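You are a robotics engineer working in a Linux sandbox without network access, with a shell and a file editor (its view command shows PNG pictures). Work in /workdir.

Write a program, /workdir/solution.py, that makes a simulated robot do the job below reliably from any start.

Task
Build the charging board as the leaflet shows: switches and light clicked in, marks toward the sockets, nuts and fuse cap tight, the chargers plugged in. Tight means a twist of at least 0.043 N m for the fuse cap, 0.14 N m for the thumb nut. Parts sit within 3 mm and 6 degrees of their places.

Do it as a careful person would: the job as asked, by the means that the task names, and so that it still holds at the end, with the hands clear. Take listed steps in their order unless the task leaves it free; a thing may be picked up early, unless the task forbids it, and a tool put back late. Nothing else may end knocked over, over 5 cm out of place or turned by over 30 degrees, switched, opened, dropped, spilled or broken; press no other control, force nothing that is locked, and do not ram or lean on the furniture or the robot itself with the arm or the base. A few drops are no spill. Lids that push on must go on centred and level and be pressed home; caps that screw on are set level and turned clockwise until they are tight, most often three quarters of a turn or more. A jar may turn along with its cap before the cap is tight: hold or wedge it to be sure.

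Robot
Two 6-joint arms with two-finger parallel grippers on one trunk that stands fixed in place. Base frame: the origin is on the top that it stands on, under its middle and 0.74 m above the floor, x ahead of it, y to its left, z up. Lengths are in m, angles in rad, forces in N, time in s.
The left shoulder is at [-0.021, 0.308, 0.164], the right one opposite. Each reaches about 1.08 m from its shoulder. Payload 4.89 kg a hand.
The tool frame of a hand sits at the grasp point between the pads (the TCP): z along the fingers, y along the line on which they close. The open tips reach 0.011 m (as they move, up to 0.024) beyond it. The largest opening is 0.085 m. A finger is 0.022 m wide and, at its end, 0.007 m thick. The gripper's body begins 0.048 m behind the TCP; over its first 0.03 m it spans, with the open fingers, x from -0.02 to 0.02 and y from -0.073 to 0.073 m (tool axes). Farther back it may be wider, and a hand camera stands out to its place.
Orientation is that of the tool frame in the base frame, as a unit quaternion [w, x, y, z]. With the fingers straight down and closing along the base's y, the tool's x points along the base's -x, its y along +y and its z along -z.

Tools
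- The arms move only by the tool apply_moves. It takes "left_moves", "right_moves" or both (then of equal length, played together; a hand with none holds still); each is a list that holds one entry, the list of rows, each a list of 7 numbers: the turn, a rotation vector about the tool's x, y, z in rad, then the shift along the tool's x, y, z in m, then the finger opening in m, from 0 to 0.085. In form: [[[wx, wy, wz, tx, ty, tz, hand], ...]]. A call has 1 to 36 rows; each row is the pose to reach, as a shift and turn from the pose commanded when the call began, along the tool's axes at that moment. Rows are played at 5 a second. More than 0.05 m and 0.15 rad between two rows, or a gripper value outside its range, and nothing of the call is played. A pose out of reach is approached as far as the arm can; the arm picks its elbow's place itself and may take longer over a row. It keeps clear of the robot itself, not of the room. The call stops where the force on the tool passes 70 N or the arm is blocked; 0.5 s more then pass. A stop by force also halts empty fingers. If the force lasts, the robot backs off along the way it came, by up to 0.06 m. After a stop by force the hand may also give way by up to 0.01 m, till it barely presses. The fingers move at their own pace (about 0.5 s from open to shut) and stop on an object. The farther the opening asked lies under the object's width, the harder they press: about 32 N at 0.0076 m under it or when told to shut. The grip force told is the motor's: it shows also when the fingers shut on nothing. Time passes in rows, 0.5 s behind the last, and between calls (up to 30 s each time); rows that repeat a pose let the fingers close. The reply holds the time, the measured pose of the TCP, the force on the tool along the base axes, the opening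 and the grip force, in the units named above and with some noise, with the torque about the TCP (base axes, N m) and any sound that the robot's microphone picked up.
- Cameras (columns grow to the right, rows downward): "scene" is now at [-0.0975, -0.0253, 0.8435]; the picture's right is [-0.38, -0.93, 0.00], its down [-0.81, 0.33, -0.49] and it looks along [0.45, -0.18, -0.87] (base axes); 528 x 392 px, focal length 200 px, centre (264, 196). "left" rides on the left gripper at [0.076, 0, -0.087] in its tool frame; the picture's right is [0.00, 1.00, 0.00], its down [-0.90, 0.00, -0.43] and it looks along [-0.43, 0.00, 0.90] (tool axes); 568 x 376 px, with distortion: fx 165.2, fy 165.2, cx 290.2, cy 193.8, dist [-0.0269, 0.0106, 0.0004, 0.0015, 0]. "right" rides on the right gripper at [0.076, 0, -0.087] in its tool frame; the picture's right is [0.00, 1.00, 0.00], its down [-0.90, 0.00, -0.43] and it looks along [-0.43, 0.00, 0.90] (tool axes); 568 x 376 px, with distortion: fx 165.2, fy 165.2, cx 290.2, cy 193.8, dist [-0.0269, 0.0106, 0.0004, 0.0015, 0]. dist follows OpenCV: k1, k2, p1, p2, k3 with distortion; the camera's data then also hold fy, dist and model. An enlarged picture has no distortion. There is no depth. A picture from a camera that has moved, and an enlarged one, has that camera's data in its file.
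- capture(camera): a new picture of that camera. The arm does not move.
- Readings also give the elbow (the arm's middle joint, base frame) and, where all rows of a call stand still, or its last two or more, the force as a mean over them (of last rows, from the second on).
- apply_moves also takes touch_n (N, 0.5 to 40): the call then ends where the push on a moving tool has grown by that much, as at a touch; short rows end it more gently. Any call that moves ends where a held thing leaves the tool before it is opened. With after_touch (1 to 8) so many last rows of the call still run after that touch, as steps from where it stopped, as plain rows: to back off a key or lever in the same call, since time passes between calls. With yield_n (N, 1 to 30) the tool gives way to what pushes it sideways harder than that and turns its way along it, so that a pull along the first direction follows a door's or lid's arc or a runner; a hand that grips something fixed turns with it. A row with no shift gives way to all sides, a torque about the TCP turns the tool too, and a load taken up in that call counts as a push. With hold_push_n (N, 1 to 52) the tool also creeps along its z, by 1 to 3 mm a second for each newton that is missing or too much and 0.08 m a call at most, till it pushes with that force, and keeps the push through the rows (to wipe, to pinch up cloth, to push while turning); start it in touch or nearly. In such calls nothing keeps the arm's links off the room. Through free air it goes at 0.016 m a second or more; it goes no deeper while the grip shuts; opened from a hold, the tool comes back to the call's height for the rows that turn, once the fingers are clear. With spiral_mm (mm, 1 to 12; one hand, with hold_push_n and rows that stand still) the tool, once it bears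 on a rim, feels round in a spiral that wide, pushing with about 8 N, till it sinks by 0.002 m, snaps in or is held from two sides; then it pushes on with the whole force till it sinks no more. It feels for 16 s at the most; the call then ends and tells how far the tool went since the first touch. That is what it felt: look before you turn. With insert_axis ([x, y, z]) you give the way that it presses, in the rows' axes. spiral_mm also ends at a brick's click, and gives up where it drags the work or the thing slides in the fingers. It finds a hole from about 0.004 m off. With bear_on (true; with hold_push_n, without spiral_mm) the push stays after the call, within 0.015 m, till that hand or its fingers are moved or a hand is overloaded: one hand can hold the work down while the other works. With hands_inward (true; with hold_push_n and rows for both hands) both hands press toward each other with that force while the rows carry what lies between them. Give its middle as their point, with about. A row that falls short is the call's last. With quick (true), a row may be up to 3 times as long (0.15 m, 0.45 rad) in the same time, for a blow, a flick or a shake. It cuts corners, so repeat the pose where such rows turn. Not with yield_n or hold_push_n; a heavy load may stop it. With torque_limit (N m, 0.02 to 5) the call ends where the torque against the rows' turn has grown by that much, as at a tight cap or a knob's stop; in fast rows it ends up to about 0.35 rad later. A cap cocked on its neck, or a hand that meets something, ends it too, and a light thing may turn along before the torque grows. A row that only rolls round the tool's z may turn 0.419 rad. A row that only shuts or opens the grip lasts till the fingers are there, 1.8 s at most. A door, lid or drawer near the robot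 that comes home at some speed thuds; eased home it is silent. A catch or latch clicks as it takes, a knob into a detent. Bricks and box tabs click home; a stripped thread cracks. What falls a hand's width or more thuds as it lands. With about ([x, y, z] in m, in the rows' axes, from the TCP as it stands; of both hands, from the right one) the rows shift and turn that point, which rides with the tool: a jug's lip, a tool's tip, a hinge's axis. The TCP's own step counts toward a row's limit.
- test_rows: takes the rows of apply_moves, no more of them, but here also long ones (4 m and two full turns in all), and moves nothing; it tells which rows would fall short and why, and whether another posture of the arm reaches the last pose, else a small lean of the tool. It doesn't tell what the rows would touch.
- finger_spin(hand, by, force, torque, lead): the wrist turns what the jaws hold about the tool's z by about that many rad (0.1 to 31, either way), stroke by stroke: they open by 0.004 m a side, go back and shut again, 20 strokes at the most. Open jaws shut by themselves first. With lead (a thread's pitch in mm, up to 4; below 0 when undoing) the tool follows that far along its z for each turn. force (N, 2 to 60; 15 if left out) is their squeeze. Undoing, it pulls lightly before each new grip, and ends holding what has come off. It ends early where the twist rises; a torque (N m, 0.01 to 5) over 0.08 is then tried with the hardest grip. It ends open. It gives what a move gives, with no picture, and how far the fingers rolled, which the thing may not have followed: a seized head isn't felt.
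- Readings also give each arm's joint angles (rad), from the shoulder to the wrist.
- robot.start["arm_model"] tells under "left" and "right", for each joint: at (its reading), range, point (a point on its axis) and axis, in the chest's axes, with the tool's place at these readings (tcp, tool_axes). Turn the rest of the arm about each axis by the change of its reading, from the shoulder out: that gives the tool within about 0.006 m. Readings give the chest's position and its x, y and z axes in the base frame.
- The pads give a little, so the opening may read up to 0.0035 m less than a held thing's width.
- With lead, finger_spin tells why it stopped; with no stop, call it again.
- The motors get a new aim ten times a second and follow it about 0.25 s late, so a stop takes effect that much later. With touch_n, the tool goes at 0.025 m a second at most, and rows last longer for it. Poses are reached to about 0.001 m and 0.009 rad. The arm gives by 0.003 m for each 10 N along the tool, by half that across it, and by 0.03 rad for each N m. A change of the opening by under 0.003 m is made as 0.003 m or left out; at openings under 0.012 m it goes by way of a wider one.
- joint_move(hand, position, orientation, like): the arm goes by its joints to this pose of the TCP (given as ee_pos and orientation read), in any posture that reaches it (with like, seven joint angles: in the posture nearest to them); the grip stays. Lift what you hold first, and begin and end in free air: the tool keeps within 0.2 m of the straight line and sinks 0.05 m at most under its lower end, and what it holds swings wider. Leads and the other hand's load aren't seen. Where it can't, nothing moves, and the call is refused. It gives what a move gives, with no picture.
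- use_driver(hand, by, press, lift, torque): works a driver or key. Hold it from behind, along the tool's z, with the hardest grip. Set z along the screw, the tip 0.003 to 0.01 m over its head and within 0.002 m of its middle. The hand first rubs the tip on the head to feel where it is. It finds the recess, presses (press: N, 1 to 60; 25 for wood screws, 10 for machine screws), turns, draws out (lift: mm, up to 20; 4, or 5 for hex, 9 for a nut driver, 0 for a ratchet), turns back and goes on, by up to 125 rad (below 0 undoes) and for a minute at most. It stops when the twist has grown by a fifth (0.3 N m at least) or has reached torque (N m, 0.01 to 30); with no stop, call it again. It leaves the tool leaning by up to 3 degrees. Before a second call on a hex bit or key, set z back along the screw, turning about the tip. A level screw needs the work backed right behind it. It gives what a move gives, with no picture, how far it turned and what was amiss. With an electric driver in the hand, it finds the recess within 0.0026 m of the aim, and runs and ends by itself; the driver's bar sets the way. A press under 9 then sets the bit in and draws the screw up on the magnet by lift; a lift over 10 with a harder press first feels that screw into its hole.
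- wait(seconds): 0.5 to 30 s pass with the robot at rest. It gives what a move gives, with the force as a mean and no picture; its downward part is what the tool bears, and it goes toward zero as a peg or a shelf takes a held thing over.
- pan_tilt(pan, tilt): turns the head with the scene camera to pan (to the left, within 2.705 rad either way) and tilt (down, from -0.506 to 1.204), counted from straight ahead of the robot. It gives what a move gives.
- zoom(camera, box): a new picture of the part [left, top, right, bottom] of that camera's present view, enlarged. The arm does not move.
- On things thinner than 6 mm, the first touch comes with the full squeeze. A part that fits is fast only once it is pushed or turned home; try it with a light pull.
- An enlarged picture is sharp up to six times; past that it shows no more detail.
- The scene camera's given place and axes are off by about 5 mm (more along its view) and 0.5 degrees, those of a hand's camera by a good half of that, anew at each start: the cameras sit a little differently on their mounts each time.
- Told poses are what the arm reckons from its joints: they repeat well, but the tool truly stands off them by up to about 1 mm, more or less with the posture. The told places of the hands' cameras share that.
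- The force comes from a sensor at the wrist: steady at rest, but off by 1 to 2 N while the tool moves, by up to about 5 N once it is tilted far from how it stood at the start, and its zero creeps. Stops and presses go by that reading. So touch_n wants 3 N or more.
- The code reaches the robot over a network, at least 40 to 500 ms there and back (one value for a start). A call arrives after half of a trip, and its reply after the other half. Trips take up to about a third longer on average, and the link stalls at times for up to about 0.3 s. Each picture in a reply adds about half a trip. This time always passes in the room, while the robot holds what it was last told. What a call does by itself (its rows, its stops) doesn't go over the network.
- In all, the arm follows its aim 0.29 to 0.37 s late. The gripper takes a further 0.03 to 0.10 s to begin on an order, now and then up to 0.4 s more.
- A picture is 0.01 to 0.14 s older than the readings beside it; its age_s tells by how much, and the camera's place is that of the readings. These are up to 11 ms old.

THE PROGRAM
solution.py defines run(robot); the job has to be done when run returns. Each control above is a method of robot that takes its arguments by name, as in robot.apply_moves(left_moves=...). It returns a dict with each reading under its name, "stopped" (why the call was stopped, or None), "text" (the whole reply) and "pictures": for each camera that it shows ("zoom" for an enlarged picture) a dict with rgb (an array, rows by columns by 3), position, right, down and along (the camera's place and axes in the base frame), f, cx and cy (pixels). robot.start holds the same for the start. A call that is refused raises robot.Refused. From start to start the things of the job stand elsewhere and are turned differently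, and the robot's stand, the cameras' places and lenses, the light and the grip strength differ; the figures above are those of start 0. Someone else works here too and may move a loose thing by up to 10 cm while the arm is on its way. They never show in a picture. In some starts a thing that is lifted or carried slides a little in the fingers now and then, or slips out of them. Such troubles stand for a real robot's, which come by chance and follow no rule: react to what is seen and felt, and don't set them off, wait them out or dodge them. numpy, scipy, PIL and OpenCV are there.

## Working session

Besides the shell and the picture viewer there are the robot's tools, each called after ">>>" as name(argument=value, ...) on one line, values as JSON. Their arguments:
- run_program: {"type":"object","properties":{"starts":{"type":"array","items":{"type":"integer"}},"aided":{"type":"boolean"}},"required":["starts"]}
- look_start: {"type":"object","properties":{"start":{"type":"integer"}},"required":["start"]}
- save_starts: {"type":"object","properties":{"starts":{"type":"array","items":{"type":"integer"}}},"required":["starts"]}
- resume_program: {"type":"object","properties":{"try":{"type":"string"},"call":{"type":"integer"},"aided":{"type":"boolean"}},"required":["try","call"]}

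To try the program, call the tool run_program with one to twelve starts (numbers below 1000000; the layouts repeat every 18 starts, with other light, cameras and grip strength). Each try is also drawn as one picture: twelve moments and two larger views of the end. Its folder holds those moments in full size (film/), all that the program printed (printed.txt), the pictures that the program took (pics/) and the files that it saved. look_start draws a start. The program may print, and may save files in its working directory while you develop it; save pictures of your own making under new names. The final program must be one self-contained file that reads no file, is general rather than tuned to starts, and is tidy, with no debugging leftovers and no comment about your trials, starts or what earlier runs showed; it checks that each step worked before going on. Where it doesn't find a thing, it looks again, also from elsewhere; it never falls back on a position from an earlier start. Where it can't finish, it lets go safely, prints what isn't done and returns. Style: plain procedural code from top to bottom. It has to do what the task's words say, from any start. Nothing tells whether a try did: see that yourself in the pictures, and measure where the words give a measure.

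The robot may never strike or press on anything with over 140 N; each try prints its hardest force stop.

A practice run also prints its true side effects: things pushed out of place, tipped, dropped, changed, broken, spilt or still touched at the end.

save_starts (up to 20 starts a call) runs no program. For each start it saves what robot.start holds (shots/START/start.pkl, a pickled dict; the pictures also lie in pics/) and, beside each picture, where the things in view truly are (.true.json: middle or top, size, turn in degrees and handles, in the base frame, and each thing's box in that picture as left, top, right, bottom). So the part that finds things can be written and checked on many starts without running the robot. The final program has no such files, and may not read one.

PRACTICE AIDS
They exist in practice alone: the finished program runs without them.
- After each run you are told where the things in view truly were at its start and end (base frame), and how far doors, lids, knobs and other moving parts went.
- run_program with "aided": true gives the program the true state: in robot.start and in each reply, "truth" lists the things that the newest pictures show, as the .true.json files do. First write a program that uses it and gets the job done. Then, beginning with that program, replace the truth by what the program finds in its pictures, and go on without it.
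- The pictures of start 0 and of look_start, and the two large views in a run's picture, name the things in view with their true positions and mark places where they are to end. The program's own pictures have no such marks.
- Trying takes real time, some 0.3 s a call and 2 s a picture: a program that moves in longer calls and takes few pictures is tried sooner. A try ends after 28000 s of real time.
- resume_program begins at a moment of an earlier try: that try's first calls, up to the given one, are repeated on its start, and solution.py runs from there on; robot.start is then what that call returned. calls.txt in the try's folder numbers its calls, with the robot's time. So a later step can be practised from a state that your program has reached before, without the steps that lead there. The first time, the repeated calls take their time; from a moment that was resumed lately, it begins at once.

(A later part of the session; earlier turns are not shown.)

```bash
cd /workdir && cat src/75_handling.py src/80_fitting.py src/90_run.py dev/debug.py dev/e7.py dev/ed.py
```

```text
# ---------------------------------------------------------------- taking and setting down

def look_at(thing, move):
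    """Bring a hand over a thing, for this move if there is one, and see how the thing lies; gives the hand."""
    if move:
        hand, goal = move["hand"], move["pick"]
    else:
        views = [(effort(stance, posture(hand)) + 5 * T[2, 2], hand, T) for hand in HANDS
                 for T, stance in zip(*viewpoints(hand, middle_of(thing), 0.13, (0, 0.5)))]
        if not views:
            raise RuntimeError(f"no hand gets near the {thing['kind']}")
        _, hand, goal = min(views, key=lambda choice: choice[0])
    if hand not in state["adjusted"]:
        adjust_camera(hand)
    state["opening"][hand] = max(move["opening"], 0.045) if move else WIDEST
    travel(hand, goal, 0.03 if move else 0)
    if not inspect(hand, thing):
        lose(thing.get("on", thing))
        raise RuntimeError(f"the {thing['kind']} is not where it was seen")
    return hand


def lose(thing):
    state["lost"].append(middle_of(thing) * (1, 1, 0))
    forget(thing)


def take_up(thing, move, seat):
    """Grip a thing on its way to its seat; gives the move that it was gripped for."""
    for _ in range(4):
        hand = look_at(thing, move)
        move = plan(thing, seat)
        if not move:
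            raise RuntimeError(f"no grip is free on the {thing['kind']}")
        distance, angle = apart(tool(hand), raised(move["pick"], tool(hand)[2, 3] - move["pick"][2, 3]))
        if move["hand"] == hand and distance < 0.02 and angle < 0.3:
            break
    else:
        raise RuntimeError(f"the {thing['kind']} looks different from each side")
    state["opening"][hand] = move["opening"]
    if lower(hand, move["pick"]) > 0.003:
        lift(hand, 0.04)
        raise RuntimeError(f"something is in the way at the {thing['kind']}")
    set_fingers(hand, 0)
    if not -0.004 < gap(hand) - move["width"] < 0.002:
        set_fingers(hand, move["opening"])
        lift(hand, 0.04)
        raise RuntimeError(f"the fingers missed the {thing['kind']}")
    grip = move["grip"].copy()
    grip[::2, 3] = (inverse(tool(hand)) @ move["pick"] @ grip)[::2, 3]
    if thing.pop("on", None):
        state["fuse in stand"] = False
    thing.update(grip=grip, T=tool(hand) @ grip, move=move)
    state["held"][hand] = thing
    fit([take(hand, outline(thing, 0.015))], [(thing, in_hand(hand, 0.0001, 0.004))], 0.002, all_but(thing))
    return move


def still_held(hand):
    return gap(hand) > 0.6 * state["held"][hand]["move"]["width"]


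def let_go(hand, play_):
    """Open the fingers by so much and draw them up off the thing."""
    thing = state["held"].pop(hand)
    set_fingers(hand, max(thing["move"]["width"], gap(hand)) + play_)
    play(hand, line(tool(hand), raised(tool(hand), 0.045)))


def in_hand(hand, slide, swing):
    """The freedom of a held thing, which may have slid and swung between the pads."""
    return np.diag([max(slide, 0.002), 0.001, slide, 0.003, swing, 0.005]) @ np.kron(np.eye(2), tool(hand)[:3, :3].T)


def sight(hand, move):
    """Look at the held thing and at what it goes onto, and note how both truly lie."""
    thing, carrier = state["held"][hand], move["carrier"]
    picture = take(hand, np.vstack([outline(thing, 0.015), outline(dict(thing, T=end_pose(move)), 0.035)]))
    if not still_held(hand):
        raise RuntimeError(f"the {thing['kind']} has slipped out")
    before, others = thing["T"], all_but(thing)
    fit([picture], [(thing, in_hand(hand, 0.0001, 0.004))], 0.002, others)
    if apart(before, thing["T"])[0] > 0.001 or support(picture, thing, others) < 0.6:
        place(thing, before)
        place(thing, scan(picture, thing, in_hand(hand, 0.012, 0.35)[::2], 0.001, others))
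        fit([picture], [(thing, in_hand(hand, 0.003, 0.1))], 0.002, others)
    if carrier and not follow_up(picture, carrier, 0.004):
        raise RuntimeError(f"the {carrier['kind']} is not where it was seen")


def aim(move):
    """The tool's pose with which the held thing is where it is to end."""
    return end_pose(move) @ inverse(state["held"][move["hand"]]["grip"])


def set_down(move):
    """Carry the held thing to its resting place and leave it there."""
    hand = move["hand"]
    travel(hand, aim(move))
    sight(hand, move)
    if lower(hand, raised(aim(move), -0.002), 3.0) > 0.006:
        raise RuntimeError("the resting place is taken")
    thing = state["held"][hand]
    let_go(hand, 0.012)
    place(thing, end_pose(move))


def put_back(hand):
    """Leave what a hand holds where it was taken from, or else on what lies under it."""
    thing = state["held"][hand]
    spot_ = thing["move"]["pick"]
    try:
        if still_held(hand):
            travel(hand, spot_)
    except RuntimeError:
        spot_ = raised(tool(hand), -tool(hand)[2, 3])
    if still_held(hand):
        lower(hand, raised(spot_, -0.002), 3.0)
    if not still_held(hand):
        lose(thing)
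    let_go(hand, 0.012)


# ---------------------------------------------------------------- fitting parts to the board

def height_left(move):
    """How far the held thing stands above its seat."""
    return tool(move["hand"])[2, 3] - aim(move)[2, 3]


def press(hand, force, **options):
    """Push along the fingers; tells whether something clicked."""
    play(hand, [tool(hand)] * 10, hold_push_n=force, **options)
    return "snap" in state["reply"]["text"]


def enter(move, depth):
    """Line the held thing up over its seat, which takes it this deep, and feel it in."""
    hand = move["hand"]
    travel(hand, raised(aim(move), depth + 0.01))
    sight(hand, move)
    for spiral in (3, 4, 5):
        lower(hand, raised(aim(move), depth + 0.003))
        sight(hand, move)
        lower(hand, raised(aim(move), -0.003), 4.0)
        if height_left(move) > depth - 0.003:
            press(hand, 8, spiral_mm=spiral)
        if height_left(move) < depth - 0.003 and still_held(hand):
            return
        lift(hand, 0.008)
    raise RuntimeError(f"the {state['held'][hand]['kind']} does not go in")


def tighten(hand, torque):
    """Screw the held thing down; tells whether its twist rose to the torque."""
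    for _ in range(4):
        reply = call("finger_spin", hand=hand, by=12.0, force=20.0, torque=torque, lead=1.0)
        if reply["stopped"] or "twist" in reply["text"]:
            return True
    return False


def standing_proud(hand, thing, seat):
    """Look at a part on the board: how far its highest point is over its place, or None if it is not seen there."""
    base = board()
    play(hand, line(tool(hand), raised(tool(hand), 0.01)) * 3, 0.06)
    picture = take(hand, outline(thing, 0.03))
    follow_up(picture, base, 0.002)
    place(thing, base["T"] @ seat)
    trial = dict(thing, T=scan(picture, thing, np.array([[0, 0, 0.016, 0, 0, 0]]), 0.0005, all_but(thing)))
    fit([picture], [(trial, np.diag([0.0003, 0.0003, 0.005, 0.01, 0.01, 0.01]))], 0.002, all_but(thing))
    if support(picture, trial, all_but(thing)) < 0.5:
        return None
    return (outline(trial) - outline(thing))[:, 2].max()


def fit_in(move, depth, force, torque):
    """Bring the held thing to its seat and push or screw it home."""
    hand = move["hand"]
    thing = state["held"][hand]
    enter(move, depth)
    press(hand, force)
    if torque:
        tighten(hand, torque)
    let_go(hand, RELEASE)
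    standing_proud(hand, thing, move["target"])
    thing["on"] = board()


# ---------------------------------------------------------------- the job

# The leaflet's steps: the part, its seat on the base (mm), how deep it goes in (mm), the push (N) and the twist (N m).
STEPS = [("socket", (x, 33, 18), 18, 8, 0) for x in COLUMNS]
STEPS += [("main switch", (-112, -37, 18), 18, 25, 0)] + [("small switch", (x, -37, 18), 18, 25, 0) for x in COLUMNS]
STEPS += [("pilot light", (-157, -45, 18), 18, 22, 0), ("cover", (0, 0, 36), 18, 8, 0)]
STEPS += [("thumb nut", (x, y, 44), 10, 4, 0.2) for x, y in STUDS]
STEPS += [("fuse", (*HOLDER, 40), 9, 4, 0), ("fuse cap", (*HOLDER, 45), 13, 4, 0.07)]
STEPS += [(kind, (x, 33, 48), 22, 30, 0) for kind, x in zip(CHARGERS + CHARGERS[::-1], COLUMNS)]


def choose(kind, seat):
    """The loose thing of this kind to take next, and its first move if one is free."""
    if not loose(kind):
        search(kind)
    things = sorted(loose(kind), key=lambda thing: thing.get("tries", 0) + np.linalg.norm(thing["T"][:3, 3] - board()["T"][:3, 3]))
    for thing in things:
        move = plan(thing, seat)
        if move:
            return thing, move
    return things[0], None


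def do_step(kind, seat, depth, force, torque):
    """Find such a part, turn it upright if need be, and fit it; tells whether that worked."""
    seat = shift(*MM * np.array(seat))
    for _ in range(12):
        thing = {}
        try:
            thing, move = choose(kind, seat)
            move = take_up(thing, move, seat)
            if not move["final"]:
                set_down(move)
                thing["tries"] = thing.get("tries", 0) - 1
                continue
            fit_in(move, depth * MM, force, torque)
            return True
        except (RuntimeError, state["robot"].Refused) as trouble:
            print(f"{kind}: {trouble}")
            thing["tries"] = thing.get("tries", 0) + 1
            for hand in list(state["held"]):
                put_back(hand)
    return False


def run(robot):
    begin(robot)
    search("base")
    for step in STEPS:
        if not do_step(*step):
            break
    for hand in HANDS:
        back_off(hand)


# ---------------------------------------------------------------- dev hooks
import pickle, time, copy, traceback
np.set_printoptions(precision=4, suppress=True, linewidth=170)
DEV = {"n": 0, "t0": time.time(), "truth": {}}
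_call = call
def call(control, **arguments):
    t = time.time()
    r = _call(control, **arguments)
    short = {k: (len(v[0]) if k.endswith("_moves") else v) for k, v in arguments.items()}
    extra = ""
    for h in HANDS:
        if (h + "_moves" in arguments or arguments.get("hand") == h) and control != "test_rows":
            extra = f"p={np.array(r[h+'_ee_pos'])} F={r[h+'_contact_force']} M={r[h+'_moment']} o={r[h+'_opening']} g={r[h+'_gripper_force']}"
    known = ("time_s", "left_", "right_", "chest", "head")
    words = " | ".join(l for l in r["text"].splitlines() if l.strip() and not l.startswith(known) and "joints allow a turn" not in l)
    DEV["n"] += 1
    with open("log.txt", "a") as f:
        f.write(f"[{DEV['n']}] t={r['time_s']} real={time.time()-DEV['t0']:.0f} {control} {short} {extra} {'STOP '+str(r['stopped']) if r['stopped'] else ''} {words[:700] if control not in ('zoom','capture') else ''}\n")
    if r.get("truth"):
        DEV["truth_now"] = r["truth"]
    return r
def note(*a):
    with open("log.txt", "a") as f:
        print("   ", *a, file=f)
def dump(name, **what):
    st = {k: v for k, v in state.items() if k not in ("robot", "reply", "overview")}
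    st["reply"] = {k: v for k, v in state["reply"].items() if k != "pictures"}
    def slim(p):
        return dict(p, root=None, rgb=cv2.imencode(".png", np.clip(p["rgb"], 0, 255).round().astype(np.uint8))[1], robot=cv2.imencode(".png", (p["robot"] * 5000).astype(np.uint16))[1], tones=None, grain=None)
    what = {k: slim(v) if isinstance(v, dict) and "rgb" in v else v for k, v in what.items()}
    pickle.dump(dict(what, state=st, truth=DEV.get("truth_now")), open(name + ".pkl", "wb"))

def rel(T, to=None):
    L = T if to is None else inverse(to) @ T
    return f"{(L[:3,3]*1e3).round(2)} rot {np.degrees(turn_vector(L)).round(2)}"
def draw(p, things=None):
    im = np.clip(p["rgb"], 0, 255).astype(np.uint8).copy()
    im = cv2.resize(im, None, fx=1.5, fy=1.5, interpolation=cv2.INTER_CUBIC)
    for t in (state["things"] if things is None else things):
        P, _, st = visible_edges(p, t, state["things"], most=1500)
        for (u, v), s in zip(project(p, carry(t["T"], P)), st):
            cv2.circle(im, (int(round((u + .5) * 1.5 - .5)), int(round((v + .5) * 1.5 - .5))), 0, (0, 255, 0) if np.linalg.norm(s) > 1.5 else (255, 0, 255), -1)
    return im
def show(name, p=None):
    t = time.process_time()
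    cv2.imwrite(f"{DEV['n']:04d}_{name}.jpg", draw(DEV["picture"] if p is None else p)[..., ::-1])
_take = take
def take(hand, points):
    DEV["picture"] = _take(hand, points)
    return DEV["picture"]
_inspect = inspect
def inspect(hand, thing):
    before = thing["T"]; st = copy.deepcopy(state["things"]); DEV["picture"] = None
    ok = _inspect(hand, thing)
    note("inspect", thing["kind"], ok, "at", middle_of(thing), "up", thing["T"][2, :3].round(1), "moved", rel(thing["T"], before), "sup %.2f" % support(DEV["picture"], thing, state["things"]))
    show("inspect"); dump(f"{DEV['n']:04d}_inspect", picture=DEV["picture"], before=st, index=[t is thing for t in state["things"]].index(True))
    return ok
_sight = sight
def sight(hand, move):
    thing = state["held"][hand]; g = thing["grip"]; c = move["carrier"] and move["carrier"]["T"]; st = copy.deepcopy(state["things"])
    try:
        return _sight(hand, move)
    finally:
        note("sight", thing["kind"], "in hand", rel(thing["grip"] @ inverse(g), None), "sup %.2f" % support(DEV["picture"], thing, state["things"]),
             "" if c is None else "carrier moved " + rel(move["carrier"]["T"], c) + " sup %.2f" % support(DEV["picture"], move["carrier"], state["things"]))
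        show("sight"); dump(f"{DEV['n']:04d}_sight", picture=DEV["picture"], before=st, move=move)
_plan = plan
def plan(thing, carrier, seat):
    t = time.process_time(); m = _plan(thing, carrier, seat)
    note("plan", thing["kind"], middle_of(thing), "%.1fs" % (time.process_time() - t), m and (m["hand"], "FINAL" if m["final"] else end_pose(m)[:3, 3].round(3).tolist(), "tilt %.0f" % np.degrees(np.arccos(-m["pick"][2, 2].clip(-1, 1))), "up then %.0f" % end_pose(m)[2, 2], "w %.0f o %.0f cost %.1f" % (m["width"] * 1e3, m["opening"] * 1e3, m["cost"])))
    return m
_adjust = adjust_camera
def adjust_camera(hand):
    _adjust(hand)
    note("mount", hand, rel(state["mount"][hand]), "scene", rel(state["mount"]["scene"]), "base", rel(of_kind("base")[0]["T"]))
    show("adjust")
_survey = survey
def survey():
    _survey()
    note("survey missing", {k: COUNTS[k] - len(of_kind(k)) for k in COUNTS if len(of_kind(k)) < COUNTS[k]})
    show("survey", state["overview"]); dump(f"{DEV['n']:04d}_survey", picture=state["overview"])
def checkpoint(name):
    st = {k: v for k, v in state.items() if k not in ("robot", "reply")}
    st["overview"] = dict(st["overview"], rgb=None, root=None, tones=None, grain=None, robot=st["overview"]["robot"].astype(np.float16)) if state["adjusted"] else st["overview"]
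    st["reply"] = {k: v for k, v in state["reply"].items() if k != "pictures"}
    pickle.dump(dict(state=st, n=DEV["n"], pictures=state["robot"].start["pictures"]), open(f"cp_{name}.pkl", "wb")); note("CHECKPOINT", name, "call", DEV["n"])
def resume(robot, f):
    d = pickle.load(open(f, "rb")); state.update(d["state"]); state["robot"] = robot; DEV["n"] = d["n"]
    robot.start["pictures"] = d["pictures"]; state["overview"]["robot"] = np.float32(state["overview"]["robot"])
_fit = fit
def fit(pictures, loose, error, others, mount=0.0):
    if mount and len(pictures) > 1:
        dump(f"{DEV['n']:04d}_bundle", **{f"p{i}": p for i, p in enumerate(pictures)})
    _fit(pictures, loose, error, others, mount)

def true_near(thing):
    c = [t for t in DEV.get("truth_now") or [] if t["name"].split()[-1] in thing["kind"] or t["name"].split()[0] in thing["kind"]]
    if not c: return ""
    t = min(c, key=lambda t: np.linalg.norm(t["centre"] - middle_of(thing)))
    return f"TRUE d={((t['centre'] - middle_of(thing)) * 1e3).round(1)} z={t['foot_top_z']} tilt={t['tilt']}"
_proud = standing_proud
def standing_proud(hand, thing, seat):
    r = _proud(hand, thing, seat)
    note("proud", thing["kind"], r and round(r * 1e3, 1), "sup %.2f" % support(DEV["picture"], thing, state["things"]), true_near(thing))
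    show("done"); dump(f"{DEV['n']:04d}_done", picture=DEV["picture"], index=[t is thing for t in state["things"]].index(True), seat=seat)
    return r
_press = press
def press(hand, force, **options):
    r = _press(hand, force, **options); m = state["held"][hand]["move"]
    note("off", rel(state["held"][hand]["T"], end_pose(m)))
    return r
_lower = lower
def lower(hand, goal, touch=5.0):
    r = _lower(hand, goal, touch)
    if hand in state["held"] and state["reply"]["stopped"]:
        note("off", rel(state["held"][hand]["T"], end_pose(state["held"][hand]["move"])))
    return r
_take_up = take_up
def take_up(thing, move, seat):
    m = _take_up(thing, move, seat)
    note("took", thing["kind"], "in hand", rel(thing["grip"] @ inverse(m["grip"])), "sup %.2f" % support(DEV["picture"], thing, state["things"]), true_near(thing))
    show("took"); dump(f"{DEV['n']:04d}_took", picture=DEV["picture"])
    return m
_find_missing = find_missing
def find_missing(picture, tries):
    n = list(state["things"]); _find_missing(picture, tries)
    if picture["camera"] != "scene":
        note("found", [(t["kind"], middle_of(t).round(3).tolist()) for t in state["things"] if not any(t is o for o in n)])
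        show("wide", picture); dump(f"{DEV['n']:04d}_wide", picture=picture, before=n)
_print = print
def print(*a, **k):
    _print(*a, **k)
    if not k: note("PRINT", *a)
_do_step = do_step
def do_step(*step):
    i = STEPS.index(step); note("STEP", i, step); checkpoint(str(i))
    try:
        return _do_step(*step)
    except Exception:
        note("CRASH", traceback.format_exc()); raise
def run(robot):
    begin(robot)
    search("base")
    for step in STEPS:
        try:
            do_step(*step)
        except Exception as e:
            print("crash", repr(e))
            for hand in list(state["held"]):
                thing = state["held"][hand]; let_go(hand, 0.01); forget(thing)
    for hand in HANDS:
        back_off(hand)
def sub(f,a,b):
    f='/workdir/src/'+f if not f.startswith(('/','dev','tmp')) else f
    s=open(f).read(); assert s.count(a)==1,(f,a,s.count(a)); open(f,'w').write(s.replace(a,b))
def cut(f,a,b,new):
    """replace from marker a up to (not including) marker b"""
    f='/workdir/src/'+f if not f.startswith(('/','dev','tmp')) else f
    s=open(f).read(); assert s.count(a)==1,(f,a,s.count(a)); i=s.index(a); j=len(s) if b is None else s.index(b,i+1); open(f,'w').write(s[:i]+new+s[j:])
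```

```bash
cd /workdir && ls | head -40; ls -d tries/* 2>/dev/null | tail -20; cat tmp/lg.sh; grep -h "finger_spin" tries/*/log.txt 2>/dev/null | cut -c1-620 | tail -12
```

```text
__pycache__
build.sh
dev
pics
runs
shots
solution.py
src
start0
tmp
#!/bin/bash
# compact log view: lg.sh run from to
awk -v a=${2:-1} -v b=${3:-99999} '/^\[[0-9]+\]/{n=substr($1,2)+0} n>=a && n<=b' /workdir/runs/$1/log.txt | grep -v -E "zoom|test_rows \{[^}]*\}   every|capture|CHECKPOINT" | sed -E "s/ real=[0-9]+//; s/apply_moves \{'(l|r)[a-z]+_moves': ([0-9]+)/\1\2/; s/'//g; s/ +/ /g; s/the commanded pose is now the measured one//g; s/STOP stopped in row ([0-9]+) \([a-z]+ hand\): the force on the tool changed by as much as was asked.*as the tool got/TOUCH row \1/; s/ M=\[[^]]*\]/${M:+&}/" | cut -c1-${W:-230} | head -${N:-80}
```

```bash
cd /workdir && cat tmp/dry.py; cat tmp/t27.py; nproc; free -g | head -2
```

```text
exec(open('/workdir/dev/off.py').read())
import os
cv2.setNumThreads(1)
V=os.environ.get('V')
class Fake:
    class Refused(Exception): pass
    def __init__(s): s.T=dict(state['tool']); s.o=dict(state['opening']); s.w=0; s.rows=0
    def reply(s):
        r={'text':'twist snap','stopped':None}
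        for h in HANDS:
            x,y,z,w=Rotation.from_matrix(s.T[h][:3,:3]).as_quat(); r.update({h+'_ee_pos':s.T[h][:3,3],h+'_orientation':[w,x,y,z],h+'_opening':s.o[h]})
        return r
    def apply_moves(s,**k):
        for h in HANDS:
            if h+'_moves' in k:
                row=np.array(k[h+'_moves'][0][-1]); s.T[h]=s.T[h]@pose(row[3:6],turn(row[:3])); s.o[h]=row[6] or s.w; s.rows+=len(k[h+'_moves'][0])+3
        return s.reply()
    def test_rows(s,**k): return s.reply()
    def finger_spin(s,**k): return s.reply()
inspect=lambda h,t:True
sight=lambda h,m:None
take=lambda *a:None
fit=lambda *a,**k:None
standing_proud=lambda *a:0
def adjust_camera(h): state['adjusted'].append(h)
def search(kind): raise EOFError('missing '+kind)
_plan=plan
def plan(thing,seat):
    t=time.process_time(); key=(id(thing),thing['T'].tobytes(),seat.tobytes(),len(state['barred']['left']),len(state['barred']['right']),thing.get('tries'))
    if key not in memo:
        m=memo[key]=_plan(thing,seat); dt=time.process_time()-t; T['plan']+=dt
        if V or not m or dt>8: print('   plan',thing['kind'],middle_of(thing).round(3),'%.1fs'%dt,m and (m["hand"], "FINAL" if m["final"] else end_pose(m)[:3, 3].round(3).tolist(), "tilt %.0f" % np.degrees(np.arccos(-m["pick"][2, 2].clip(-1, 1))), "up then %.0f" % end_pose(m)[2, 2], "w %.0f o %.0f cost %.1f" % (m["width"] * 1e3, m["opening"] * 1e3, m["cost"])),flush=True)
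    m=memo[key]
    if m: state['robot'].w=m['width']
    return m
_travel=travel
def travel(h,g,*a):
    t=time.process_time()
    try: _travel(h,g,*a)
    finally:
        dt=time.process_time()-t; T['travel']+=dt
        if dt>6: print('   travel',h,g[:3,3].round(3),'%.1fs'%dt,flush=True)
_fw=find_way
def find_way(a,b,room):
    t=time.process_time(); r=_fw(a,b,room); dt=time.process_time()-t
    if dt>2 or r is None:
        print('     way',a.round(2),b.round(2),(room(np.array([a,b]))*1e3).round(1),r and len(r),'%.1fs'%dt,'L',posture('left').round(2),'R',posture('right').round(2),flush=True)
        if dt>5 and os.environ.get('STOP'): pickle.dump(dict(state={k:v for k,v in state.items() if k!='robot'},a=a,b=b),open('tmp/st/way.pkl','wb')); sys.exit()
    return r
_take_up=take_up
def take_up(thing,move,seat):
    if move is None:
        pickle.dump(dict(state={k:v for k,v in state.items() if k!='robot'},thing=thing,seat=seat),open(f'tmp/st/fail_{n}_{thing["kind"].replace(" ","")}.pkl','wb')); raise EOFError('no plan')
    m=_take_up(thing,move,seat); T['picks']+=1; T[m['hand']]+=1; return m
for n in map(int,sys.argv[1:]):
    state.clear(); state.update(pickle.load(open(f'tmp/st/{n}.pkl','rb'))); state.update(cruise=CRUISE,lost=[],taken=[],busy=None,barred={h:[] for h in HANDS},adjusted=[]); state['fuse in stand']=True
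    for t in of_kind('fuse cap'): t['T']=shift(*t['T'][:2,3],0)
    state['robot']=Fake(); memo={}; T=dict(plan=0,travel=0,picks=0,left=0,right=0); print('layout',n,flush=True)
    for step in STEPS:
        try: ok=do_step(*step)
        except EOFError as e: ok=False; print('  ',e)
        if not ok:
            print('   FAILED',step,flush=True)
            for t in loose(step[0])[:1]: t['T']=board()['T']@shift(*MM*np.array(step[1])); t['on']=board()
    print('  done',{k:round(v) for k,v in T.items()},'rows s',state['robot'].rows/5,flush=True)
import re,glob,sys,numpy as np
for run in sorted(glob.glob('runs/'+sys.argv[1])):
    L=open(run+'/log.txt').readlines(); out=''; last=''
    for l in L:
        m=re.match(r'\[(\d+)\] t=(\S+)',l)
        if m: n=int(m[1]); last=l
        if 'STEP' in l:
            print(out); out=run[5:].replace('start','')+' ['+str(n)+'] '+re.search(r"\('(.*?)'",l)[1]+':'
        m=re.match(r'\s+off \[(.*?)\] rot \[(.*?)\]',l)
        if m:
            t=np.array(m[1].split(),float); how='spiral' if 'spiral' in last else 'push' if 'hold_push' in last else 'touch'
            F=re.search(r'F=\[(.*?)\]',last); F=np.array(F[1].split(','),float)
            out+=f" {how}({t[0]:.1f},{t[1]:.1f},{t[2]:.1f}|{F[2]:.0f}N{' snap' if 'snap' in last else ''})"
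        m=re.match(r'\s+proud .*? (\S+) sup (\S+)',l)
        if m: out+=f' PROUD {m[1]} s{m[2]}'
        if 'PRINT' in l: out+=' !'+l.split(':',1)[-1].strip()[-28:]
        if 'finger_spin' in l: out+=' spin'
    print(out)
2
               total        used        free      shared  buff/cache   available
Mem:               3           0           3           0           0           3
```

```bash
cd /workdir && ls runs | tail -12; grep -h "finger_spin" runs/*/log.txt 2>/dev/null | cut -c1-760 | tail -14
```

```text
017_start22
017_start24
017_start28
017_start30
017_start31
017_start32
017_start33
017_start34
017_start35
018_start0
018_start4
018_start9
[600] t=1279.8 real=2483 finger_spin {'hand': 'right', 'by': 12.0, 'force': 20.0, 'torque': 0.2, 'lead': 1.0} p=[ 0.4686 -0.4647  0.0769] F=[0.3, 0.9, -0.3] M=[-0.12, 0.05, -0.01] o=0.032 g=0.0  fingers rolled: 12.008 | strokes: 5
[601] t=1302.5 real=2540 finger_spin {'hand': 'right', 'by': 12.0, 'force': 20.0, 'torque': 0.2, 'lead': 1.0} p=[ 0.4684 -0.4648  0.0765] F=[-0.3, 1.2, 0.4] M=[-0.16, -0.05, 0.0] o=0.0324 g=0.1 STOP the twist at the wrist rose to the torque asked for fingers rolled: 1.361 | strokes: 3 | stopped: the twist at the wrist rose to the torque asked for
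[757] t=1593.3 real=3169 finger_spin {'hand': 'right', 'by': 12.0, 'force': 20.0, 'torque': 0.07, 'lead': 1.0} p=[ 0.2934 -0.2474  0.0751] F=[0.1, 1.0, 0.9] M=[-0.14, 0.01, -0.01] o=0.0356 g=0.0  fingers rolled: 12.008 | strokes: 5
[758] t=1614.4 real=3208 finger_spin {'hand': 'right', 'by': 12.0, 'force': 20.0, 'torque': 0.07, 'lead': 1.0} p=[ 0.2933 -0.2474  0.0748] F=[0.1, 0.1, 1.1] M=[0.0, 0.01, 0.0] o=0.0356 g=0.1 STOP the twist at the wrist rose to the torque asked for fingers rolled: 0.314 | strokes: 2 | stopped: the twist at the wrist rose to the torque asked for
[702] t=1282.8 real=2352 finger_spin {'hand': 'left', 'by': 12.0, 'force': 20.0, 'torque': 0.2, 'lead': 1.0} p=[0.4893 0.4499 0.0817] F=[-0.4, -0.6, -0.1] M=[0.12, -0.03, 0.0] o=0.0323 g=0.1  fingers rolled: 12.008 | strokes: 5
[703] t=1332.5 real=2452 finger_spin {'hand': 'left', 'by': 12.0, 'force': 20.0, 'torque': 0.2, 'lead': 1.0} p=[0.4889 0.4499 0.08  ] F=[-0.2, 0.1, -0.3] M=[0.02, 0.0, 0.0] o=0.0323 g=0.0  fingers rolled: 12.008 | strokes: 6
[704] t=1382.5 real=2563 finger_spin {'hand': 'left', 'by': 12.0, 'force': 20.0, 'torque': 0.2, 'lead': 1.0} p=[0.4887 0.4499 0.0778] F=[-0.3, -1.1, -0.3] M=[0.18, -0.02, 0.0] o=0.0323 g=0.0  fingers rolled: 12.008 | strokes: 6
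[705] t=1397.3 real=2599 finger_spin {'hand': 'left', 'by': 12.0, 'force': 20.0, 'torque': 0.2, 'lead': 1.0} p=[0.4886 0.45   0.0776] F=[0.1, -0.5, -0.7] M=[0.11, 0.02, 0.01] o=0.0323 g=0.1 STOP the twist at the wrist rose to the torque asked for fingers rolled: 1.379 | strokes: 3 | stopped: the twist at the wrist rose to the torque asked for
[724] t=1475.4 real=2764 finger_spin {'hand': 'left', 'by': 12.0, 'force': 20.0, 'torque': 0.2, 'lead': 1.0} p=[0.2622 0.2274 0.0819] F=[-0.5, -0.2, -0.5] M=[0.06, -0.06, 0.03] o=0.0323 g=0.1  fingers rolled: 12.008 | strokes: 6
[725] t=1516.6 real=2854 finger_spin {'hand': 'left', 'by': 12.0, 'force': 20.0, 'torque': 0.2, 'lead': 1.0} p=[0.262  0.2268 0.0793] F=[-0.4, -0.9, -0.2] M=[0.14, -0.05, 0.03] o=0.0323 g=0.1  fingers rolled: 12.008 | strokes: 5
[726] t=1565.1 real=2954 finger_spin {'hand': 'left', 'by': 12.0, 'force': 20.0, 'torque': 0.2, 'lead': 1.0} p=[0.2623 0.2275 0.0761] F=[-0.6, -0.1, -0.8] M=[0.04, -0.08, 0.01] o=0.0323 g=0.2  fingers rolled: 12.008 | strokes: 5
[727] t=1589.5 real=3006 finger_spin {'hand': 'left', 'by': 12.0, 'force': 20.0, 'torque': 0.2, 'lead': 1.0} p=[0.2617 0.2278 0.0763] F=[-0.9, -0.5, -0.5] M=[0.09, -0.13, 0.03] o=0.0323 g=0.1 STOP the twist at the wrist rose to the torque asked for fingers rolled: 1.85 | strokes: 3 | stopped: the twist at the wrist rose to the torque asked for
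[841] t=1834.8 real=3469 finger_spin {'hand': 'left', 'by': 12.0, 'force': 20.0, 'torque': 0.07, 'lead': 1.0} p=[0.4785 0.399  0.0764] F=[-1.3, -0.6, -0.2] M=[0.11, -0.18, 0.01] o=0.0359 g=0.1  fingers rolled: 12.008 | strokes: 5
[842] t=1855.3 real=3499 finger_spin {'hand': 'left', 'by': 12.0, 'force': 20.0, 'torque': 0.07, 'lead': 1.0} p=[0.4782 0.3986 0.0763] F=[-0.7, -1.0, -0.9] M=[0.18, -0.08, 0.02] o=0.0357 g=0.1 STOP the twist at the wrist rose to the torque asked for fingers rolled: 0.314 | strokes: 2 | stopped: the twist at the wrist rose to the torque asked for
```

```bash
cd /workdir && python tmp/t27.py '019_*' | cut -c1-260 | head -90
```

```text
(no output)
```

```bash
cd /workdir && python tmp/t27.py '018_*' | cut -c1-300 | head -90; ls runs/018_start0 | head -8; grep -c . runs/018_start0/log.txt; tail -3 runs/018_start0/log.txt | cut -c1-200
```

```text
018_0 [12] socket: !ws of the board do not agree !ket is not where it was seen !ket is not where it was seen !ket is not where it was seen !ket is not where it was seen !pose is now the measured one touch(0.2,-0.1,-0.1|1N) push(0.6,-0.2,-0.4|9N) PROUD 0.2 s0.63
018_0 [101] socket: !o grip is free on the socket !o grip is free on the socket !o grip is free on the socket !o grip is free on the socket !o grip is free on the socket !o grip is free on the socket !o grip is free on the socket !o grip is free on the socket !o grip is free on the socket !o grip is
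018_0 [137] socket: !o grip is free on the socket !o grip is free on the socket !o grip is free on the socket !o grip is free on the socket !o grip is free on the socket !o grip is free on the socket !o grip is free on the socket !o grip is free on the socket !o grip is free on the socket !o grip is
018_0 [173] socket: !o grip is free on the socket !o grip is free on the socket !o grip is free on the socket !o grip is free on the socket !o grip is free on the socket !o grip is free on the socket !o grip is free on the socket !o grip is free on the socket !o grip is free on the socket !o grip is
018_0 [209] main switch: !tch is not where it was seen touch(-0.3,-0.3,16.4|-1N) spiral(-0.1,0.3,4.9|1N) push(-0.1,0.0,-0.3|25N snap) PROUD -0.7 s1.00
018_0 [234] small switch: !tch is not where it was seen !tch is not where it was seen !tch is not where it was seen !tch is not where it was seen touch(-0.1,-0.3,-0.3|0N) touch(-0.0,0.4,-0.7|1N) touch(0.1,0.3,12.6|-0N) push(0.1,0.2,-0.4|24N snap) PROUD -0.3 s1.00
018_0 [293] small switch: !tch is not where it was seen touch(-0.8,0.4,-0.8|0N) touch(-0.1,0.7,12.2|2N) push(0.5,0.7,-0.5|24N snap) PROUD -0.5 s1.00
018_0 [329] small switch: ! is free on the small switch ! is free on the small switch ! is free on the small switch ! is free on the small switch ! is free on the small switch ! is free on the small switch ! is free on the small switch ! is free on the small switch ! is free on the small switch ! is
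018_0 [365] small switch: ! is free on the small switch ! is free on the small switch ! is free on the small switch ! is free on the small switch ! is free on the small switch ! is free on the small switch ! is free on the small switch ! is free on the small switch ! is free on the small switch ! is
018_0 [401] pilot light: !ght is not where it was seen touch(8.1,0.2,-1.4|3N) !the resting place is taken touch(-0.1,17.5,-35.8|2N) touch(8.1,0.6,-0.8|2N) !the resting place is taken touch(-0.2,15.0,-33.3|3N) touch(7.9,1.2,-1.6|2N) !the resting place is taken touch(-0.3,14.9,-33.0|3N) touch(8.0,1.0,
018_0 [583] cover: !ase is not where it was seen touch(-69.7,185.5,-36.1|0N) !ase is not where it was seen touch(-69.4,185.8,-36.3|-1N) !ase is not where it was seen touch(-69.0,185.4,-29.7|-1N) !ver is not where it was seen !ase is not where it was seen touch(-10.4,182.0,-36.1|-1N) !ase is not wher
018_0 [756] thumb nut: !nut is not where it was seen !nut is not where it was seen touch(0.4,-0.3,5.5|2N) push(0.4,-0.3,5.5|5N) spin spin spin PROUD -4.4 s0.19
018_0 [786] thumb nut: !nut is not where it was seen !nut is not where it was seen !nut is not where it was seen !nut is not where it was seen !nut is not where it was seen !nut is not where it was seen !nut is not where it was seen !nut is not where it was seen !nut is not where it was seen !nut is
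018_0 [870] fuse: !use is not where it was seen touch(0.7,0.2,-1.0|2N) push(0.7,0.2,-1.0|2N) PROUD -1.2 s0.77
018_0 [894] fuse cap: !cap is not where it was seen touch(0.6,0.1,-0.3|2N) touch(-0.1,-0.1,4.6|2N) push(-0.1,0.0,4.5|5N) spin spin PROUD 1.2 s0.80
018_0 [935] white charger: !ger is not where it was seen !ger is not where it was seen !ger is not where it was seen !ger is not where it was seen !ger is not where it was seen !ger is not where it was seen !ger is not where it was seen !ger is not where it was seen !ger is not where it was seen !ge
018_0 [1001] black charger: !ger is not where it was seen !ger is not where it was seen touch(-0.1,0.8,0.1|3N) !ack is not where it was seen touch(245.7,7.1,-9.3|3N) !ack is not where it was seen touch(246.5,7.4,-9.2|3N) !ack is not where it was seen touch(248.1,7.4,-9.6|2N) touch(-0.5,0.4,10.3|0N) 
018_0 [1160] black charger: !ack is not where it was seen touch(68.6,-196.8,-9.4|2N) !ack is not where it was seen touch(-7.2,-189.3,-9.4|3N) !ack is not where it was seen touch(-6.4,-190.2,-9.1|2N) !ack is not where it was seen touch(-6.4,-191.0,-9.2|3N) !ack is not where it was seen touch(-6.9,-19
018_0 [1340] white charger: !ger is not where it was seen !ger is not where it was seen !ger is not where it was seen !ger is not where it was seen !ger is not where it was seen !ger is not where it was seen !ger is not where it was seen !ger is not where it was seen !ger is not where it was seen !g

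018_4 [12] socket: touch(-0.2,0.8,0.1|2N) push(0.2,0.5,-0.0|7N) PROUD 0.0 s0.99
018_4 [42] socket: touch(-0.2,0.4,0.4|2N) push(0.1,0.3,0.3|8N) PROUD -0.0 s0.98
018_4 [60] socket: touch(1.0,-0.0,0.2|2N) push(1.1,-0.0,0.2|8N) PROUD 0.2 s0.91
018_4 [78] socket: touch(1.1,0.7,-0.0|1N) touch(0.0,-0.4,0.1|3N) push(-0.1,-0.3,0.0|7N) PROUD 0.6 s0.94
018_4 [123] main switch: touch(1.5,0.7,12.7|1N) push(1.4,0.7,-0.1|24N snap) PROUD -0.3 s1.00
018_4 [143] small switch: touch(-0.2,-0.6,-0.6|2N) touch(0.1,-0.7,0.3|-0N) touch(0.8,-0.2,10.7|-2N) push(1.1,-0.1,-0.2|24N snap) PROUD -0.2 s1.00
018_4 [189] small switch: !tch is not where it was seen touch(-1.6,0.5,0.9|-0N) touch(0.3,1.1,10.4|-2N) push(0.4,1.1,-0.0|25N snap) PROUD -0.2 s1.00
018_4 [223] small switch: touch(0.1,1.4,0.5|4N) !tch is not where it was seen !tch is not where it was seen !tch is not where it was seen !tch is not where it was seen !tch is not where it was seen touch(0.1,0.8,1.4|7N) !gers missed the small switch touch(-1.7,0.1,0.9|0N) touch(-0.8,0.1,13.2|1N) pus
018_4 [318] small switch: !tch is not where it was seen touch(-0.1,-0.2,10.8|2N) push(-0.1,-0.2,-0.3|25N snap) PROUD -0.8 s1.00
018_4 [342] pilot light: touch(-0.2,-0.1,-0.2|1N) touch(-1.0,0.8,12.6|1N) push(-0.6,1.4,-1.0|21N snap) PROUD 0.3 s0.79
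018_4 [380] cover: !ase is not where it was seen touch(-5.2,204.5,-35.9|-1N) !ase is not where it was seen touch(-4.1,203.6,-36.3|-1N) !ase is not where it was seen touch(-3.2,203.4,-36.0|-1N) !ase is not where it was seen touch(-2.6,202.4,-36.1|-1N) !ase is not where it was seen touch(-2.6,201.2,-3
018_4 [559] thumb nut: touch(-0.0,0.3,5.7|-1N) push(-0.1,0.4,5.7|6N) spin spin spin spin PROUD -0.1 s0.84
018_4 [583] thumb nut: touch(-0.3,-0.1,5.4|-1N) push(-0.3,-0.2,5.4|3N) spin spin spin spin PROUD -0.1 s0.85
018_4 [605] fuse: touch(-0.1,0.2,24.1|-2N) spiral(-6.0,0.4,13.5|1N) touch(-4.2,0.6,21.9|-0N) touch(-1.3,0.2,23.2|-4N) spiral(-16.0,-3.2,20.0|0N) touch(-6.0,-2.5,28.4|2N) touch(-1.6,0.2,20.1|-0N) spiral(-11.7,-1.0,19.5|6N) !the fuse does not go in touch(161.6,-322.9,-11.3|1N) !the fingers missed the 
018_4 [729] fuse cap: touch(-0.1,-0.2,0.1|0N) touch(-0.1,0.2,5.0|0N) push(-0.1,0.2,5.0|4N) spin spin PROUD 1.1 s0.84
018_4 [762] white charger: touch(-0.1,0.0,0.5|0N) touch(0.3,0.2,25.1|1N) spiral(1.4,-1.8,36.3|4N) !hite charger has slipped out touch(0.3,0.8,-0.0|2N) touch(-0.3,0.1,38.9|2N) touch(0.1,0.0,38.9|2N) spiral(0.3,-0.3,29.7|3N) touch(0.3,0.9,30.2|3N) touch(-0.1,0.1,30.3|2N) spiral(2.7,0.5,22.9|2N) touch(
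018_4 [835] black charger: touch(-0.1,0.2,0.3|2N) touch(-0.5,0.1,12.2|-0N) push(-0.1,0.4,-0.5|29N snap) PROUD -1.0 s0.63
018_4 [866] black charger: touch(1.0,-0.1,-0.1|2N) touch(-0.4,-0.6,11.9|-0N) push(0.6,0.2,-0.4|29N snap) PROUD 0.3 s0.61
018_4 [897] white charger: !ger is not where it was seen !ite charger is to be found')

018_9 [13] socket: touch(-0.1,0.1,0.3|1N) touch(0.5,-1.1,0.1|1N) push(0.1,-1.0,-0.1|7N) PROUD 0.4 s0.97
018_9 [56] socket: touch(0.1,-0.2,0.3|2N) push(-0.1,0.0,0.2|7N) PROUD 0.0 s0.97
018_9 [88] socket: touch(0.4,0.3,-0.1|1N) push(0.4,0.3,-0.1|9N) PROUD 0.2 s0.83
018_9 [106] socket: touch(-0.0,-0.2,-0.1|1N) push(-0.1,0.0,-0.2|9N) PROUD 0.1 s0.97
018_9 [124] main switch: touch(0.2,-0.7,13.1|0N) push(0.1,-0.5,0.1|23N snap) PROUD -0.8 s0.93
018_9 [142] small switch: !gers missed the small switch touch(0.1,-0.6,0.3|1N) !tch is not where it was seen touch(0.2,0.0,0.3|1N) !tch is not where it was seen touch(-0.8,0.3,21.1|2N) !the resting place is taken touch(20.4,223.3,6.6|1N) !tch is not where it was seen touch(-1.2,0.3,21.9|1N) !the res
018_9 [267] small switch: touch(-0.5,0.0,0.5|1N) touch(0.0,0.7,11.4|-0N) push(0.1,0.6,-0.3|24N snap) PROUD -1.5 s0.40
018_9 [301] small switch: !tch is not where it was seen !tch is not where it was seen !tch is not where it was seen !tch is not where it was seen !tch is not where it was seen !tch is not where it was seen !tch is not where it was seen !tch is not where it was seen !tch is not where it was seen !tch
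018_9 [376] small switch: !tch is not where it was seen !tch is not where it was seen !tch is not where it was seen !tch is not where it was seen !tch is not where it was seen !tch is not where it was seen !tch is not where it was seen !tch is not where it was seen !tch is not where it was seen !tch
018_9 [451] pilot light: touch(0.3,-0.2,1.2|0N) touch(-0.6,0.2,11.9|0N) push(0.2,-0.1,-0.6|21N snap) PROUD 0.4 s0.95
018_9 [486] cover: !ase is not where it was seen touch(-17.2,182.2,-36.0|-3N) !ase is not where it was seen touch(-16.9,182.7,-35.8|-2N) !ase is not where it was seen touch(-17.7,182.8,-35.7|-2N) !ase is not where it was seen touch(-18.4,183.4,-35.7|-2N) !ase is not where it was seen touch(-18.3,183
018_9 [668] thumb nut: touch(0.7,-0.5,-0.0|1N) touch(-0.0,-0.1,5.8|0N) push(-0.0,-0.1,5.8|3N) spin spin spin spin PROUD -1.9 s0.32
018_9 [709] thumb nut: touch(0.3,0.1,5.7|1N) push(0.3,0.1,5.7|3N) spin spin spin spin PROUD -0.8 s0.89
018_9 [731] fuse: touch(-0.8,0.1,10.7|-1N) push(-1.4,0.4,4.5|2N) PROUD -0.9 s0.80
018_9 [749] fuse cap: touch(0.1,0.8,22.0|1N) !the resting place is taken touch(-190.8,-388.8,-0.0|1N) touch(-0.6,0.7,21.9|1N) !the resting place is taken touch(-190.6,-389.3,0.2|0N) touch(-0.1,0.1,22.4|1N) !the resting place is taken touch(-189.3,-390.4,0.4|1N) touch(-0.3,0.5,22.1|1N) !the resting p
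018_9 [846] white charger: touch(0.1,0.6,12.0|-2N) push(-0.5,0.4,-0.6|29N snap) PROUD 0.1 s0.66
018_9 [864] black charger: touch(-0.7,0.1,-0.3|1N) !ger is not where it was seen touch(-0.1,-0.2,-0.7|1N) touch(-0.1,1.0,33.1|2N) !the resting place is taken touch(-104.5,44.0,-9.3|-0N) touch(-0.3,0.4,32.9|3N) !the resting place is taken touch(-104.0,45.0,-9.7|-0N) !ack is not where it was seen touc
018_9 [1037] black charger: touch(-0.6,0.8,33.0|2N) !the resting place is taken touch(-96.9,52.0,-10.6|0N) touch(0.4,0.2,33.0|4N) !the resting place is taken touch(-95.3,52.7,-10.8|-0N) touch(-0.0,0.3,33.2|2N) !the resting place is taken touch(-94.7,51.8,-9.2|-0N) touch(0.0,0.7,33.2|2N) !the resting
018_9 [1187] white charger: touch(0.8,0.4,1.5|-0N) touch(-0.5,0.4,12.4|-1N) push(-1.4,0.1,-1.3|30N snap) PROUD 0.5 s0.31
0012_survey.jpg
0012_survey.pkl
0024_bundle.pkl
0036_adjust.jpg
0036_bundle.pkl
0039_inspect.jpg
0039_inspect.pkl
0053_adjust.jpg
2354
[1417] t=2881.4 real=5095 apply_moves {'left_moves': 5} p=[0.3104 0.2855 0.3495] F=[1.4, -2.9, -1.6] M=[0.45, 0.16, 0.0] o=0.0848 g=0.1  
[1418] t=2881.4 real=5095 test_rows {'right_moves': 8}   every row is in reach
[1419] t=2884.7 real=5099 apply_moves {'right_moves': 8} p=[ 0.7566 -0.5696  0.3498] F=[-0.3, 0.3, 1.6] M=[-0.09, -0.04, -0.04] o=0.0601 g=0.1  
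```

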